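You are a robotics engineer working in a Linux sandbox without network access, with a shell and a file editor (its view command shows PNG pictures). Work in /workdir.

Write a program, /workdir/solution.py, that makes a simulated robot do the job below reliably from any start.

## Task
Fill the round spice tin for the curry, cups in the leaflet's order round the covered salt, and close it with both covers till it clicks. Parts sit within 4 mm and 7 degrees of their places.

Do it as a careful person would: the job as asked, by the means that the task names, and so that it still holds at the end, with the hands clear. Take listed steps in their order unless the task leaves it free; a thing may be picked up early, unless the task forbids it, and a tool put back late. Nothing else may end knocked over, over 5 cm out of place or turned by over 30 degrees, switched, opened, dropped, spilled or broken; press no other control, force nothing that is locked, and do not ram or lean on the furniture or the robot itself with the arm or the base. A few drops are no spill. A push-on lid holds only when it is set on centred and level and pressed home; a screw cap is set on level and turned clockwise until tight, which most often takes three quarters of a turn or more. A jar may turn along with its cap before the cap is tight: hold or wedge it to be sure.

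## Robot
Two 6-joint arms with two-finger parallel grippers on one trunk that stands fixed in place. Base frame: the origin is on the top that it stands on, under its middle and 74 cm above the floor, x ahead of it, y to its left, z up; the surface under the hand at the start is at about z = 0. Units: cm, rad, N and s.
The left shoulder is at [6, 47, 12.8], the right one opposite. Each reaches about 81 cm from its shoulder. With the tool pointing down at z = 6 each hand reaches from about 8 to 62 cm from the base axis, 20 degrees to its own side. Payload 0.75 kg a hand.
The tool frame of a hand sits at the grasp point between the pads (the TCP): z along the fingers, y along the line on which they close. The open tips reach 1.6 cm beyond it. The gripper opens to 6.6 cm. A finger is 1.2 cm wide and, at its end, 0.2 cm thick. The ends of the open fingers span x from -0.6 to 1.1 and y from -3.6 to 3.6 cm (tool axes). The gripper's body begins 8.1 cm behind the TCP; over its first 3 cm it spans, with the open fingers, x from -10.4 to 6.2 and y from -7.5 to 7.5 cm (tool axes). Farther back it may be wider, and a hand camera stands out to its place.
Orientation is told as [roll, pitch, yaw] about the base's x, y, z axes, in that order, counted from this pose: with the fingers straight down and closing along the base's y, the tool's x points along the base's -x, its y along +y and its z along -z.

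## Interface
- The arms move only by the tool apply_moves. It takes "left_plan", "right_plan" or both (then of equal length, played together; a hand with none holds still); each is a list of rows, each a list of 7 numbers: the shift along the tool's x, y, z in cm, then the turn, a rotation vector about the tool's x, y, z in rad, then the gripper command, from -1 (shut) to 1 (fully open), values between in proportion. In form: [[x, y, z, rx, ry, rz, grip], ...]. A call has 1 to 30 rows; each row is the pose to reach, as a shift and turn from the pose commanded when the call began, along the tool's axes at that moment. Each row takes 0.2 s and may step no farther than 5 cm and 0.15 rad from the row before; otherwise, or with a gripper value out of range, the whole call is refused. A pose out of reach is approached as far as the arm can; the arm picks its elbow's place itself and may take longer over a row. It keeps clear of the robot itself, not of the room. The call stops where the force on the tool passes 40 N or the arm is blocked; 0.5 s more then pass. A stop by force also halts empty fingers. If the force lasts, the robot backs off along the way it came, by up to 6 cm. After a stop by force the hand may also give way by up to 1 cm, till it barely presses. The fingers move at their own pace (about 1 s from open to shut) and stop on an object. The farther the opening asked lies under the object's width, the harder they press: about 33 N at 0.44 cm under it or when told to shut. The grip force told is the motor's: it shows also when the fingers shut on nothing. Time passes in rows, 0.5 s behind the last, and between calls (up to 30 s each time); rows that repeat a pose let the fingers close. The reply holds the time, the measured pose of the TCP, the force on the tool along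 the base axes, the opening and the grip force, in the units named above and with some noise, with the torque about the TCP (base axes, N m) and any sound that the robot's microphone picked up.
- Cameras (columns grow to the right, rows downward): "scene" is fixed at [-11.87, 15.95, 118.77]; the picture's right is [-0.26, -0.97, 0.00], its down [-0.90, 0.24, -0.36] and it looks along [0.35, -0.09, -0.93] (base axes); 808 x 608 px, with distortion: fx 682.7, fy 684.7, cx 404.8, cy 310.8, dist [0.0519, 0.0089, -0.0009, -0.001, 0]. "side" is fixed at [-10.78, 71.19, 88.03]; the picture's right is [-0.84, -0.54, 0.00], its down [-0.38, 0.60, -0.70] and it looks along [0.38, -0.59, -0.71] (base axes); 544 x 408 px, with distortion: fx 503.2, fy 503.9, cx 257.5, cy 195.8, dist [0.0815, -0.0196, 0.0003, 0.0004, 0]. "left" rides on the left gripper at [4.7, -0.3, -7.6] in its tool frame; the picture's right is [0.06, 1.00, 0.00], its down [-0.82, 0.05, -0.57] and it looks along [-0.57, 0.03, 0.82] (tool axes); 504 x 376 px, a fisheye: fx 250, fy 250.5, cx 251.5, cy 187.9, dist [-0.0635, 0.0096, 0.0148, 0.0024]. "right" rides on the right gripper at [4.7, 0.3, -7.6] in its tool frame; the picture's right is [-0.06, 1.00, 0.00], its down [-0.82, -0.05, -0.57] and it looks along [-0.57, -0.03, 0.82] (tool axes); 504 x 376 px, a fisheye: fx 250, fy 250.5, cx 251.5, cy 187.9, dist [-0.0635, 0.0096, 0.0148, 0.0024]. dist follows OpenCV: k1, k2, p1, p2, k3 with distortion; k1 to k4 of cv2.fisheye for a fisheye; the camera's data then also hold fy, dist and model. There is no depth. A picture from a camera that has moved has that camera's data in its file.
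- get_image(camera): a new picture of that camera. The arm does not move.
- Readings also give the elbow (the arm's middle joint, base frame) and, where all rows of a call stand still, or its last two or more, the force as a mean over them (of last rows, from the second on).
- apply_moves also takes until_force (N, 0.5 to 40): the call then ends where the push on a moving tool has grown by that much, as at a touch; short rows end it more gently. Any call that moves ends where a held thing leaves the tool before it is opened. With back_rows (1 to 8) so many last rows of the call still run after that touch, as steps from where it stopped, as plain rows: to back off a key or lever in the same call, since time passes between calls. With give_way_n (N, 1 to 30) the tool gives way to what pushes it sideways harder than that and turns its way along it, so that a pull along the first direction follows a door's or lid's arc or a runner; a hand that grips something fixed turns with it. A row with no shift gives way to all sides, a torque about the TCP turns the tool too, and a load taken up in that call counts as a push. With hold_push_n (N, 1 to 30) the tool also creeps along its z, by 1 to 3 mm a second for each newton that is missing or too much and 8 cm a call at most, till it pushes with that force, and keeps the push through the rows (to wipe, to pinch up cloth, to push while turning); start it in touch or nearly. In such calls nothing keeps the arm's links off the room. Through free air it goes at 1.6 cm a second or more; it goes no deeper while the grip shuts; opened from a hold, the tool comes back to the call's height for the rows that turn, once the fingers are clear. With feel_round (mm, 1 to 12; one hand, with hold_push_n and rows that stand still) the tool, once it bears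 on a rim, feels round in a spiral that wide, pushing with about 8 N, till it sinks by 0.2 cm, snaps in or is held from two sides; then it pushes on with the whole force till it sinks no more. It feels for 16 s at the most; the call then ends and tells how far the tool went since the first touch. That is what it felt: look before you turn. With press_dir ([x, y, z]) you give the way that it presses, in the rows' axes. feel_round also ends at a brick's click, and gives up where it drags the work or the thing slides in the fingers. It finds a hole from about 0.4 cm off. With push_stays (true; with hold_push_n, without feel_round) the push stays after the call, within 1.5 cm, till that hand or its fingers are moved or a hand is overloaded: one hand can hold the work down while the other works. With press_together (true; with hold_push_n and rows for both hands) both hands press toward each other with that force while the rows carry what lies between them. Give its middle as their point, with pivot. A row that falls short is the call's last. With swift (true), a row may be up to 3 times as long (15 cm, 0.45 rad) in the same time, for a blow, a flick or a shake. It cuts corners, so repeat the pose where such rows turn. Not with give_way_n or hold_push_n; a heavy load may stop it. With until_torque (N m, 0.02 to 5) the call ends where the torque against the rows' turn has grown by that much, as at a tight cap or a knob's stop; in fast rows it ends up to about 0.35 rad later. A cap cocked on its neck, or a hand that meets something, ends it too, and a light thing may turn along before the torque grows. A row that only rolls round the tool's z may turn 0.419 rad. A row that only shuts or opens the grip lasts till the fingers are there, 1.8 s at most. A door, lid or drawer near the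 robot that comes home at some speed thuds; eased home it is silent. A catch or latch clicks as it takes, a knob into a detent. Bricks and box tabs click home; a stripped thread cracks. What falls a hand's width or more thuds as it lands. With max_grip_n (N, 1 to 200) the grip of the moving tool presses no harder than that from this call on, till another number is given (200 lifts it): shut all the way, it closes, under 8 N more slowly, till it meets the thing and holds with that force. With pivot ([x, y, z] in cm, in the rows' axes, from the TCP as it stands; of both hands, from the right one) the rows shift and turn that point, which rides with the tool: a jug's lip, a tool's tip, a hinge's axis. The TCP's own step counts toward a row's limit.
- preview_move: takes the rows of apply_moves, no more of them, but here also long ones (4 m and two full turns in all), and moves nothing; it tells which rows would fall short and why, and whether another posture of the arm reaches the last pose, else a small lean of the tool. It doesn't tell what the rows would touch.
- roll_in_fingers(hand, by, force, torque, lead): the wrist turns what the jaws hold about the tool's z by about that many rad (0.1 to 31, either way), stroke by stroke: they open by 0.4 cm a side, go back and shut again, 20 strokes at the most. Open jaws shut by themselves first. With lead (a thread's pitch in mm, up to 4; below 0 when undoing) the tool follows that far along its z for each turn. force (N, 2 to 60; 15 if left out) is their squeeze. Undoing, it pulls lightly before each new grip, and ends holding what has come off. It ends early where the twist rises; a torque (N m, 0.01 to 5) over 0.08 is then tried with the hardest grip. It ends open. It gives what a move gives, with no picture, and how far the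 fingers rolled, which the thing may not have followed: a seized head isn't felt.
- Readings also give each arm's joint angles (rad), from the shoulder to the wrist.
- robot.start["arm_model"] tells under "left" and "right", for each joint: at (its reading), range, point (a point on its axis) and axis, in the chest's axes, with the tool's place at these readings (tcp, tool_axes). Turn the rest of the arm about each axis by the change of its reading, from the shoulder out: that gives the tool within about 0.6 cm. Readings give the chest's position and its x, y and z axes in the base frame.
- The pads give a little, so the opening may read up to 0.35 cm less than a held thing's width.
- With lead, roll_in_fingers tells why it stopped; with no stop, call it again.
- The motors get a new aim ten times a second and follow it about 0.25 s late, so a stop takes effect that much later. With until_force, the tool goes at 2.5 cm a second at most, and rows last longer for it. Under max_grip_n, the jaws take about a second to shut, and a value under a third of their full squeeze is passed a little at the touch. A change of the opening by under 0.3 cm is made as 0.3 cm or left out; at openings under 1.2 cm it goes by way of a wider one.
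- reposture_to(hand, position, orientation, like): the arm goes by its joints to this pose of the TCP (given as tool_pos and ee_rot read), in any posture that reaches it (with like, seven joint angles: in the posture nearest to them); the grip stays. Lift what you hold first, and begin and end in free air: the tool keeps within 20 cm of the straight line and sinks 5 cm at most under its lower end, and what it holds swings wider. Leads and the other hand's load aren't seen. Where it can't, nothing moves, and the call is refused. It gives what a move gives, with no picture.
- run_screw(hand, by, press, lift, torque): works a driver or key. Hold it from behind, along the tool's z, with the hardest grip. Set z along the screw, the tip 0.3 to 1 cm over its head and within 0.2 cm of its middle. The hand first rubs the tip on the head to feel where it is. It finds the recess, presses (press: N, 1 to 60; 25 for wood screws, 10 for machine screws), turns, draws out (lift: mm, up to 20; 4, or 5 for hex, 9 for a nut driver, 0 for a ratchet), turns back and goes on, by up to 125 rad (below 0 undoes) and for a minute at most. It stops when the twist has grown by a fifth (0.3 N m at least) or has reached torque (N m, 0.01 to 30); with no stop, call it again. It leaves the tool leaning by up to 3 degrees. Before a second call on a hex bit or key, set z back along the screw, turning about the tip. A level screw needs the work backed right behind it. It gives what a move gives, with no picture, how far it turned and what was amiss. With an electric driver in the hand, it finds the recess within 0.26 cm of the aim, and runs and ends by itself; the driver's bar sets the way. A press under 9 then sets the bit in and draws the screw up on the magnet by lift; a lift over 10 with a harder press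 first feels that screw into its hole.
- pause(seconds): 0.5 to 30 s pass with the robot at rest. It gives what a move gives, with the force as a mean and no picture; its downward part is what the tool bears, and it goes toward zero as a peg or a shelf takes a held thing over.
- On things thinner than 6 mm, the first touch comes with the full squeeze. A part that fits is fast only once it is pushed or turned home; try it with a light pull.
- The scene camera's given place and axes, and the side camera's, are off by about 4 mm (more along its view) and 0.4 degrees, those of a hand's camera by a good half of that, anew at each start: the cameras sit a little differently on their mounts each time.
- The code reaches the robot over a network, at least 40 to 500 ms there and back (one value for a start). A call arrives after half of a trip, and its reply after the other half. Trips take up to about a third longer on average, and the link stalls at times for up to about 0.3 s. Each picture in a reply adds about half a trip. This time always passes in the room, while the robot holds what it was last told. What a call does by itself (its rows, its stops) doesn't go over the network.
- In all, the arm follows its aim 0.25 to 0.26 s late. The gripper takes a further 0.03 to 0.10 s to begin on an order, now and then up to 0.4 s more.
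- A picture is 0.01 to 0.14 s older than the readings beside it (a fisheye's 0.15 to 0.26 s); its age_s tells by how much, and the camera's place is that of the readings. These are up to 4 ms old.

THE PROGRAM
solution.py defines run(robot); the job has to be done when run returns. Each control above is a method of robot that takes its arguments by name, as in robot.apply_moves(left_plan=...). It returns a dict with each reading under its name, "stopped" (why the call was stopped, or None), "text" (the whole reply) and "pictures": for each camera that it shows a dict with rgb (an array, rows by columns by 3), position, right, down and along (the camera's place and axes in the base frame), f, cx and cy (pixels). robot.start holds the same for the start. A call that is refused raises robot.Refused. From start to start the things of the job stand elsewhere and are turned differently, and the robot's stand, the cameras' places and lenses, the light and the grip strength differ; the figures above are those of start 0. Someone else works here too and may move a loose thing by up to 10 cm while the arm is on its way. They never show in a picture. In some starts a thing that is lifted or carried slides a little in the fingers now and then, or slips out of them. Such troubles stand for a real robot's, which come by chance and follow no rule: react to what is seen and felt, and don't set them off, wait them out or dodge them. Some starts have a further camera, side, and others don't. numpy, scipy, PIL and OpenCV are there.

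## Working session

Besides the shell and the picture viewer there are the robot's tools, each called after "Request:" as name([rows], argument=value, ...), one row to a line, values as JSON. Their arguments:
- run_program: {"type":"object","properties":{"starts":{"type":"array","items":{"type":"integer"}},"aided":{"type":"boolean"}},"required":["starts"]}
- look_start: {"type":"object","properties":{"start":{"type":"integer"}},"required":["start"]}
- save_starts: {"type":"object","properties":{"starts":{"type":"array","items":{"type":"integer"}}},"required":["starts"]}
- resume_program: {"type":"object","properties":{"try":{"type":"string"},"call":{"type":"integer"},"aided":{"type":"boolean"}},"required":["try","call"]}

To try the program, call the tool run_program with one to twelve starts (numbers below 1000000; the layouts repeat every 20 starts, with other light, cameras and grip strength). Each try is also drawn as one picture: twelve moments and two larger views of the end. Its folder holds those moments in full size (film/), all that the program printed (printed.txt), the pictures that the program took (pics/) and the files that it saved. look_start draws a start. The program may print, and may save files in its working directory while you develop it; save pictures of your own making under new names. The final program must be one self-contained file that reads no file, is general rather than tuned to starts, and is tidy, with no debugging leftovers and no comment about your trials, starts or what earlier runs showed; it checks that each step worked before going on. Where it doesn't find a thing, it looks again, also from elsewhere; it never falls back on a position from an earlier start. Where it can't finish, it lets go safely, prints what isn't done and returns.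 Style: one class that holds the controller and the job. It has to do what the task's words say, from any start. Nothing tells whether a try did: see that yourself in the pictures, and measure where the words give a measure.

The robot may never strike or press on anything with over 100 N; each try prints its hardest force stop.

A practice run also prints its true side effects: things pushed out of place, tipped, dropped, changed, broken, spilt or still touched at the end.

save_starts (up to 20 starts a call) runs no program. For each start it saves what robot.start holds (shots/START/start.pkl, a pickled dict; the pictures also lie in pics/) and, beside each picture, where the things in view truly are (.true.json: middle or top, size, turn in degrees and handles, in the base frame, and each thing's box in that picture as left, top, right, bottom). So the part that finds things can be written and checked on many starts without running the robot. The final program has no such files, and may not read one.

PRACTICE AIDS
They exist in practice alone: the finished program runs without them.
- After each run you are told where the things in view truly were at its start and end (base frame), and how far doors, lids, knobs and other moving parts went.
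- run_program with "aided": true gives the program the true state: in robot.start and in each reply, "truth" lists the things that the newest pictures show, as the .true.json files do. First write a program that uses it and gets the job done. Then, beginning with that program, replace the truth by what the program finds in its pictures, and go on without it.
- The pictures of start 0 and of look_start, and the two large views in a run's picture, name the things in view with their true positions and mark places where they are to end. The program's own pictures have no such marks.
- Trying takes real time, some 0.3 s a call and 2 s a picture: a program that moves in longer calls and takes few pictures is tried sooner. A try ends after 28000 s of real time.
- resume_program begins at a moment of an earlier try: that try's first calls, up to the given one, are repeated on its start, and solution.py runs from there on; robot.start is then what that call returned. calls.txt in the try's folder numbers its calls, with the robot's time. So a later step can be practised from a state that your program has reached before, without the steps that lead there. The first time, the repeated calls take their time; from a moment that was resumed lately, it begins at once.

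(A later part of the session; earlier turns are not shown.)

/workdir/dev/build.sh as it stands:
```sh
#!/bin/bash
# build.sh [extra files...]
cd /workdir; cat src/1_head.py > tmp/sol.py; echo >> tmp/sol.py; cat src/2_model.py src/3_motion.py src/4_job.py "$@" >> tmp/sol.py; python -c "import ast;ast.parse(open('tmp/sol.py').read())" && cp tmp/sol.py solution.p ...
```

```bash
cd /workdir; cat src/4_job.py; cat dev/replay.py
```

```text
    # ---- Finding things

    def look(self, camera):
        """Take a picture and bring the map, and the pose of a held part, up to date with it."""
        view = self.take(camera)
        for arm in self.arms.values():
            if not arm.held:
                continue
            held, shape = arm.held, arm.held.thing.shape
            if arm is view.arm:
                view.holds = self.measure_held(view)
            outline = np.vstack([circle(shape.radius, height, 48) for height in (0, shape.body)])
            place, axes = self.tool_pose(arm)
            self.mask(view, project(view, place + (held.offset + outline @ held.axes.T) @ axes.T))
        self.digest(view)
        return view

    def digest(self, view):
        view.seen, view.missed = self.measure(view)
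        view.seen |= self.discover(view, [name for name, thing in self.things.items() if thing.where is None
                                          or thing.where == "table" and name in view.missed])
        view.missed -= view.seen
        if TIN in view.seen and view.arm and not self.seats:
            self.seat_votes = self.seat_votes + self.seat_pattern(view)
        if not self.leaflet and not view.arm:
            self.read_leaflet(view)

    def search(self, done):
        """Look about until `done` holds: with the arms out of the way, then from many places."""
        if done():
            return
        for arm in self.arms.values():
            self.park(arm)
        for camera in self.fixed_cameras + list(HANDS):
            self.look(camera)
        for radius, swing in ((24, 0.8), (24, 1.6), (40, 0.9), (40, 0.2), (24, -0.6), (22, 2.1)):
            for arm in self.arms.values():
                if done():
                    return
                azimuth = -swing * np.sign(arm.shoulder[1])
                self.travel(arm, (arm.shoulder * [1, 1, 0] + radius * level(azimuth) + 24 * UP, tool_axes(azimuth, 0)))
                for camera in [arm.hand] + self.fixed_cameras:
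                    self.look(camera)
                self.park(arm)

    def survey(self):
        """Find all parts, read the leaflet and see how the seats lie in the tin."""
        pictures = self.robot.start["pictures"]
        for hand in HANDS:
            self.calibrate_lens(self.make_view(hand, pictures[hand]))
        for camera in self.fixed_cameras + list(HANDS):
            self.digest(self.make_view(camera, pictures[camera]))
        for arm in self.arms.values():
            self.park(arm)
        self.look("scene")
        self.search(lambda: self.leaflet and len(self.standing()) == len(self.things))
        tin = self.place_of(self.things[TIN])
        arm = min(self.arms.values(), key=lambda arm: np.linalg.norm(tin - arm.shoulder))
        heading = bearing(tin - arm.shoulder)
        for swing in (0.5, -0.5):
            self.travel(arm, (tin - 9 * level(heading) + 16 * UP, tool_axes(heading + swing, 0.1)))
            self.look(arm.hand)
        angle = np.radians(self.seat_votes.argmax() / 2)
        angle -= np.pi / 3 * round(angle / (np.pi / 3))
        self.seats = {name: SEAT_PITCH * level(angle - k * np.pi / 3) for k, name in enumerate(self.leaflet.order)}

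    def target(self, thing):
        """Where a part belongs."""
        base = self.things[SALT if thing.name == SALT_COVER else TIN]
        return self.place_of(base) * [1, 1, 0] + self.seats.get(thing.name, 0) + RESTING_HEIGHT[thing.name] * UP

    # ---- Planning

    @staticmethod
    def grasp_pose(shape, place, heading, lean, shift):
        """The tool's pose when it holds a part that stands at this place."""
        axes = tool_axes(heading, lean)
        return place + (shape.grasp + 0.4 * abs(np.sin(lean))) * UP + shift * level(heading) - axes @ TIP, axes

    def best_heading(self, arm, thing, place, lean, shift, opening):
        """The cost and the heading of the best way to hold a part at this place."""
        azimuth = bearing(place - arm.shoulder)
        rolls = np.radians(np.arange(-155, 156, 5))
        poses = [self.grasp_pose(thing.shape, place, azimuth + roll, lean, shift) for roll in rolls]
        places, axes = np.array([pose[0] for pose in poses]), np.array([pose[1] for pose in poses])
        wrists = places - WRIST * axes[..., 2] - arm.shoulder
        spare = REACH - np.linalg.norm(wrists + (CARRY_HEIGHT - place[2]) * UP, axis=1)
        usable = np.flatnonzero(spare > 0)
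        if not len(usable):
            return np.inf, None
        points = hand_points(opening)
        fingers, body = points[:, 2] > -6, points[:, 2] < -6
        body[0] = True
        points = places[usable, None] + points @ axes[usable].transpose(0, 2, 1)
        near, far = self.clearance(points[:, fingers], thing), self.clearance(points[:, body], thing)
        costs = (0.15 * np.abs(rolls[usable]) + 0.15 * np.maximum(0, 3 - spare[usable]) + 0.3 * np.maximum(0, 1 - near)
                 + 6 * np.maximum(0, 0.3 - near) + np.maximum(0, 1 - far))
        for index in np.argsort(costs):
            pose = poses[usable[index]]
            if min(near[index], far[index]) > -0.1 and self.posture(arm, pose) is not None:
                return costs[index], azimuth + rolls[usable[index]]
        return np.inf, None

    def free_spots(self, thing, arms):
        """Places on the table with room for a part, those nearest to the arms first."""
        spots = box(np.arange(14, 56, 2.5), np.arange(-50, 51, 2.5), [0])
        room = self.clearance(spots[:, None] + UP, thing, walk_in=False) - thing.shape.radius
        reaches = np.array([np.linalg.norm((spots - arm.shoulder)[:, :2], axis=1) for arm in arms])
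        costs = 0.1 * np.abs(reaches - 42).max(0) + np.maximum(0, 5 - room)
        return spots[[index for index in np.argsort(costs) if room[index] > 2]]

    def plan(self, thing):
        """The next carry for a part: to its place, or to a spot on the table from where that is easier."""
        known = {}

        def hold(arm, place, lean, shift, opening):
            key = (arm.hand, *place, lean, shift, opening)
            if key not in known:
                known[key] = self.best_heading(arm, thing, place, lean, shift, opening)
            return known[key]

        def best_way(start, goal):
            best, tight = Record(cost=np.inf), thing.name in self.seats and max(start[2], goal[2]) > 0
            for lean, shift, arm in product(LEANS, SHIFTS if tight else [0], self.arms.values()):
                cost, headings = 1.5 * abs(lean) + 0.5 * abs(shift), []
                for place in (goal, start):
                    if cost < best.cost:
                        more, heading = hold(arm, place, lean, shift, self.gap_for(thing, place))
                        cost, headings = cost + more, headings + [heading]
                if cost < best.cost:
                    best = Record(cost=cost, arm=arm, lean=lean, shift=shift, first=headings[1], last=headings[0],
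                                  spot=None)
            return best

        start, goal = self.place_of(thing), self.target(thing)
        way = best_way(start, goal)
        if way.cost > RELAY_COST + 0.5:
            for spot in self.free_spots(thing, self.arms.values())[:4]:
                there = best_way(start, spot)
                there.cost, there.spot = there.cost + best_way(spot, goal).cost + RELAY_COST, spot
                way = min(way, there, key=lambda way: way.cost)
        if way.cost == np.inf:
            raise Trouble(f"neither hand can bring the {thing.name} to its place")
        return way

    @staticmethod
    def gap_for(thing, place):
        """How wide the fingers open round a part at this place: between the cups there is little room."""
        return min(thing.shape.width + (0.55 if thing.shape is CUP and place[2] > 0 else 1.6), FULLY_OPEN)

    # ---- Handling

    def pick(self, thing, way):
        """Take a part up, looking at it again and again on the way down."""
        arm, shape = way.arm, thing.shape
        planned = self.place_of(thing)

        def pose(above):
            return moved(self.grasp_pose(shape, self.place_of(thing), way.first, way.lean, way.shift), above * UP)

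        def check():
            if thing.name not in self.look(arm.hand).seen:
                thing.where = None
            if thing.where is None or np.linalg.norm(self.place_of(thing) - planned) > 1.5:
                raise Trouble(f"the {thing.name} is not where it was")

        for other in self.arms.values():
            if other is not arm:
                self.park(other)
        arm.grip = self.grip_for(self.gap_for(thing, planned))
        self.travel(arm, pose(CARRY_HEIGHT - thing.z))
        check()
        above = shape.height - shape.grasp + 0.9
        self.glide(arm, pose(above))
        check()
        self.centre(arm, pose(above), 0.17)
        self.glide(arm, pose(0), pace=1)
        self.centre(arm, pose(0), 0.17)
        check()
        self.set_fingers(arm, 0, max_grip_n=GRIP_FORCE)
        if abs(self.opening(arm) - shape.width) > 0.4:
            raise Trouble(f"the {thing.name} is not between the fingers")
        place, axes = self.tool_pose(arm)
        offset = (self.place_of(thing) - place) @ axes
        offset[1] = TIP[1] - shape.grasp * axes[2, 1]
        arm.held = Record(thing=thing, offset=offset, axes=axes.T, lean=way.lean, shift=way.shift, slid=False)
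        thing.where = "hand"
        self.rise(arm)
        self.check_hold(arm)

    def check_hold(self, arm):
        view = self.look(arm.hand)
        if abs(self.opening(arm) - arm.held.thing.shape.width) > 0.5:
            raise Trouble(f"the {arm.held.thing.name} has slipped")
        return view

    @staticmethod
    def holding_pose(arm, place, heading):
        """The tool's pose that has the held part level at this place."""
        axes = tool_axes(heading, arm.held.lean)
        axes = turn(np.cross(axes @ arm.held.axes[:, 2], UP)) @ axes
        return place - axes @ arm.held.offset, axes

    def held_place(self, arm):
        place, axes = self.tool_pose(arm)
        return place + axes @ arm.held.offset

    def let_go(self, arm, where):
        thing, place = arm.held.thing, self.held_place(arm)
        place[2] = RESTING_HEIGHT[thing.name] if where == "tin" else 0
        self.set_fingers(arm, self.gap_for(thing, place))
        arm.held = None
        self.put_in_map(thing, place, where, 0.3)
        self.rise(arm)

    def set_down(self, arm, spot, heading):
        """Stand the held part on the table."""
        self.travel(arm, self.holding_pose(arm, spot + CARRY_HEIGHT * UP, heading))
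        self.check_hold(arm)
        self.glide(arm, self.holding_pose(arm, spot + 1.2 * UP, heading))
        self.glide(arm, self.holding_pose(arm, spot - 0.1 * UP, heading), pace=0.5, free=False)
        self.let_go(arm, "table")
        self.look(arm.hand)

    def put(self, thing, way):
        """Bring the held part into its place."""
        arm, rest = way.arm, RESTING_HEIGHT[thing.name]
        inward = -0.12 * self.seats.get(thing.name, np.zeros(3))

        def pose(height, shift=0):
            return self.holding_pose(arm, self.target(thing) * [1, 1, 0] + height * UP + shift, way.last)

        self.travel(arm, pose(CARRY_HEIGHT, inward))
        self.check_hold(arm)
        if thing.shape is CUP:
            self.centre(arm, pose(CARRY_HEIGHT, inward), 0.4)
            self.glide(arm, pose(5, inward))
            self.glide(arm, pose(4.4))
            self.centre(arm, pose(4.4), 0.25)
        hover = ENTRY_HEIGHT[thing.name] + 0.6
        for _ in range(5):
            self.glide(arm, pose(hover))
            self.check_hold(arm)
            self.centre(arm, pose(hover), 0.1)
            self.glide(arm, pose(rest - 0.05), pace=0.5, free=False)
            if self.held_place(arm)[2] > rest + 0.3:
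                self.glide(arm, pose(rest - 0.5), pace=0.5, free=False)
            self.check_hold(arm)
            if self.held_place(arm)[2] < rest + 0.45 or thing.name in (SALT_COVER, DOME):
                break
        if thing.name in (SALT_COVER, DOME):
            self.press(arm)
        self.let_go(arm, "tin")
        self.look(arm.hand)

    def press(self, arm):
        """Press straight down in steps till something clicks. Returns whether it did."""
        start = self.read_pose(arm.hand)[0]
        for _ in range(12):
            drift = (self.read_pose(arm.hand)[0] - start) * [1, 1, 0]
            goal = moved(arm.command, -0.5 * UP - drift)
            self.aim(arm, [blend(arm.command, goal, 0.5), goal, goal, goal])
            if "heard" in self.reading["text"] or self.reading[arm.hand + "_mean force"][2] > 30:
                break
        heard = "heard" in self.reading["text"]
        self.check_hold(arm)
        self.follow(arm, [self.tool_pose(arm)], free=False)
        return heard

    def recover(self):
        """After a step has failed: make sure that both hands are empty and up."""
        for arm in self.arms.values():
            if arm.held and abs(self.opening(arm) - arm.held.thing.shape.width) > 0.5:
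                arm.held.thing.where, arm.held = None, None
            if not arm.held and arm.grip < -0.99:
                self.set_fingers(arm, self.opening(arm) + 0.6)
            self.rise(arm)
            if arm.held:
                thing = arm.held.thing
                for spot in self.free_spots(thing, [arm])[:30]:
                    cost, heading = self.best_heading(arm, thing, spot, arm.held.lean, arm.held.shift,
                                                      self.gap_for(thing, spot))
                    if cost < 2:
                        self.set_down(arm, spot, heading)
                        break
            self.look(arm.hand)

    def install(self, thing):
        """Bring one part to its place, however often that has to be tried."""
        for _ in range(6):
            try:
                self.look("scene")
                self.search(lambda: thing.where)
                if not thing.where:
                    raise Trouble(f"the {thing.name} is nowhere to be seen")
                way = self.plan(thing)
                self.pick(thing, way)
                if way.spot is not None:
                    self.set_down(way.arm, way.spot, way.last)
                    continue
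                self.put(thing, way)
                return
            except Trouble as trouble:
                self.note(trouble)
                self.recover()
        raise Trouble(f"the {thing.name} is not in its place")

    def note(self, trouble):
        print(trouble)

    def work(self):
        self.survey()
        for name in (SALT, *self.leaflet.order, SALT_COVER, FLAT_COVER, DOME):
            self.install(self.things[name])
        for arm in self.arms.values():
            self.park(arm)


def run(robot):
    SpiceTinJob(robot).work()
"""replay.py RUNDIR [call numbers to draw...]: feeds the recorded replies to the current (or own, with OWN=1) program; draws overlays"""
import sys,os,pickle
run=sys.argv[1]; want=[int(x) for x in sys.argv[2:]]
exec(open(run+'/solution.py' if os.environ.get('OWN') else '/workdir/tmp/sol.py').read().replace('def run(robot)','def run_(robot)'))
sys.path.insert(0,'/workdir/dev'); import plt
class End(BaseException): pass
class Replay:
    class Refused(Exception): pass
    def __init__(s): s.start,s.calls=pickle.load(open(run+'/rec.pkl','rb')); s.n=0; s.last=s.start
    def __getattr__(s,name):
        def call(**kw):
            if s.n>=len(s.calls) or (want and s.n>=max(want)): raise End()
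            nm_,k,r=s.calls[s.n]
            if nm_!=name or k.get('camera')!=kw.get('camera'): print('diverged at',s.n+1,nm_,name); raise End()
            s.n+=1; r=dict(r); r['pictures']={c:{**p,'rgb':cv2.imdecode(p['rgb'],-1)} for c,p in r['pictures'].items()}; s.last=r
            return r
        return call
ims=[]
def overlay(job,v,tag):
    S=int(os.environ.get('S',2)); rgb=job.robot.last['pictures'][v.camera]['rgb']
    im=cv2.resize(np.ascontiguousarray(rgb[...,::-1]),None,fx=S,fy=S,interpolation=cv2.INTER_CUBIC)
    im=(255*(im/255)**.75).astype(np.uint8)
    def dots(px,col):
        for p in px: cv2.circle(im,(int((p[0]+.5)*S),int((p[1]+.5)*S)),1,col,-1)
    for t in job.standing():
        P=job.place_of(t)+circle(*t.shape.ring,48); px=project(v,P); ok=job.in_sight(v,P,t)
        dots(px[ok],(0,255,0) if t.name in v.seen else (0,0,255) if t.name in v.missed else (255,255,0))
    if v.arm and v.arm.held:
        h=v.arm.held; dots(to_pixels(v,job.tool_to_camera(v.arm,h.offset+circle(*h.thing.shape.ring,48)@h.axes.T)),(255,0,255))
    im=cv2.resize(im,(504*S,376*S)); cv2.putText(im,tag,(3,16),0,.6,(0,255,255),1); ims.append(im)
class R(Debug):
    def look(s,camera,*a,**k):
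        v=super().look(camera,*a,**k)
        if s.robot.n in want: overlay(s,v,str(s.robot.n)); print(s.out[-1])
        return v
if __name__=='__main__':
    job=R(Replay()); job.out=[]
    try: job.work()
    except End: pass
    except Exception: print(traceback.format_exc()[-400:])
    open('/workdir/tmp/replay.txt','w').write('\n'.join(job.out)+'\n')
    if ims: plt.grid(ims,min(len(ims),int(os.environ.get('C',2))),'/workdir/tmp/a.png')
```

```bash
cd /workdir; dev/build.sh dev/debug.py; ls runs
```

```text
002_start0
003_start0
003_start18
003_start2
004_start2
005_start8
006_start2
006_start8
007_start4
007_start7
```

Request:
run_program(starts=[8,2], aided=true)

```text
start 8: the program ran to its end; ended at 440 s after 270 calls; force stops 0; side effects: none; picture: runs/008_start8/film.png
truly, at the start (base frame, cm): round spice tin middle [31.8, 1.6, 3.3], turned 180.0 degrees; salt cup middle [20.9, -19.7, 1.7], turned -106.0 degrees; turmeric cup middle [13.6, 7.6, 1.7], turned -177.0 degrees; mustard seed cup middle [39.1, -14.7, 1.7], turned -59.0 degrees; chilli powder cup middle [22.8, 18.6, 1.7], turned -112.0 degrees; curry leaf cup middle [-3.6, 33.3, 1.7], turned -150.0 degrees; split gram cup middle [10.9, -0.6, 1.7], turned 111.0 degrees; cumin cup middle [20.3, 37.6, 1.7], turned -104.0 degrees; flat inner cover middle [39.1, 28.3, 0.9], turned -82.0 degrees; salt cover middle [20.5, -33.9, 1.0], turned 120.0 degrees; domed cover middle [39.5, -35.2, 2.1], turned -86.0 degrees; leaflet middle [62.3, 2.1, 13.3], turned -88.0 degrees
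truly, at the end (base frame, cm): round spice tin middle [35.5, -3.2, 3.3], turned -171.0 degrees; salt cup middle [35.4, -3.1, 2.1], turned -97.0 degrees; turmeric cup middle [30.4, -7.1, 2.1], turned 118.0 degrees; mustard seed cup middle [36.4, -9.5, 2.1], turned -16.0 degrees; chilli powder cup middle [41.4, -5.5, 2.1], turned -91.0 degrees; curry leaf cup middle [40.4, 0.8, 2.1], turned 15.0 degrees; split gram cup middle [34.5, 3.1, 2.1], turned 2.0 degrees; cumin cup middle [29.6, -0.9, 2.1], turned -101.0 degrees; flat inner cover middle [35.4, -3.3, 6.4], turned -104.0 degrees; salt cover middle [35.4, -2.9, 4.6], turned 147.0 degrees; domed cover middle [35.5, -3.2, 7.7], turned -35.0 degrees
calls 270 time 439.9 cpu 16

start 2: the program ran to its end; ended at 496 s after 287 calls; force stops 0; side effects: none; picture: runs/008_start2/film.png
truly, at the start (base frame, cm): round spice tin middle [32.9, -5.2, 3.3], turned -88.0 degrees; salt cup middle [14.3, -1.5, 1.7], turned -59.0 degrees; turmeric cup middle [27.1, 11.0, 1.7], turned 6.0 degrees; mustard seed cup middle [12.2, -12.2, 1.7], turned 172.0 degrees; chilli powder cup middle [49.3, 8.8, 1.7], turned 158.0 degrees; curry leaf cup middle [21.3, 29.0, 1.7], turned 40.0 degrees; split gram cup middle [30.9, -24.2, 1.7], turned -89.0 degrees; cumin cup middle [9.9, 25.0, 1.7], turned 171.0 degrees; flat inner cover middle [45.9, 33.5, 0.9], turned 180.0 degrees; salt cover middle [44.6, -23.9, 1.0], turned 169.0 degrees; domed cover middle [39.3, -43.2, 2.1], turned 79.0 degrees; leaflet middle [67.7, -10.9, 13.3], turned -92.0 degrees
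truly, at the end (base frame, cm): round spice tin middle [36.8, -9.8, 3.3], turned -84.0 degrees; flat inner cover middle [36.7, -9.7, 6.5], turned 141.0 degrees; domed cover middle [36.8, -9.8, 7.7], turned 136.0 degrees
T 88 the right arm was stopped: stopped in row 10 (right hand): the held thing left the tool; the commanded pose is now the measured one
T 251 the right arm was stopped: stopped in row 8 (right hand): the held thing left the tool; the commanded pose is now the measured one
calls 287 time 495.6 cpu 19
```

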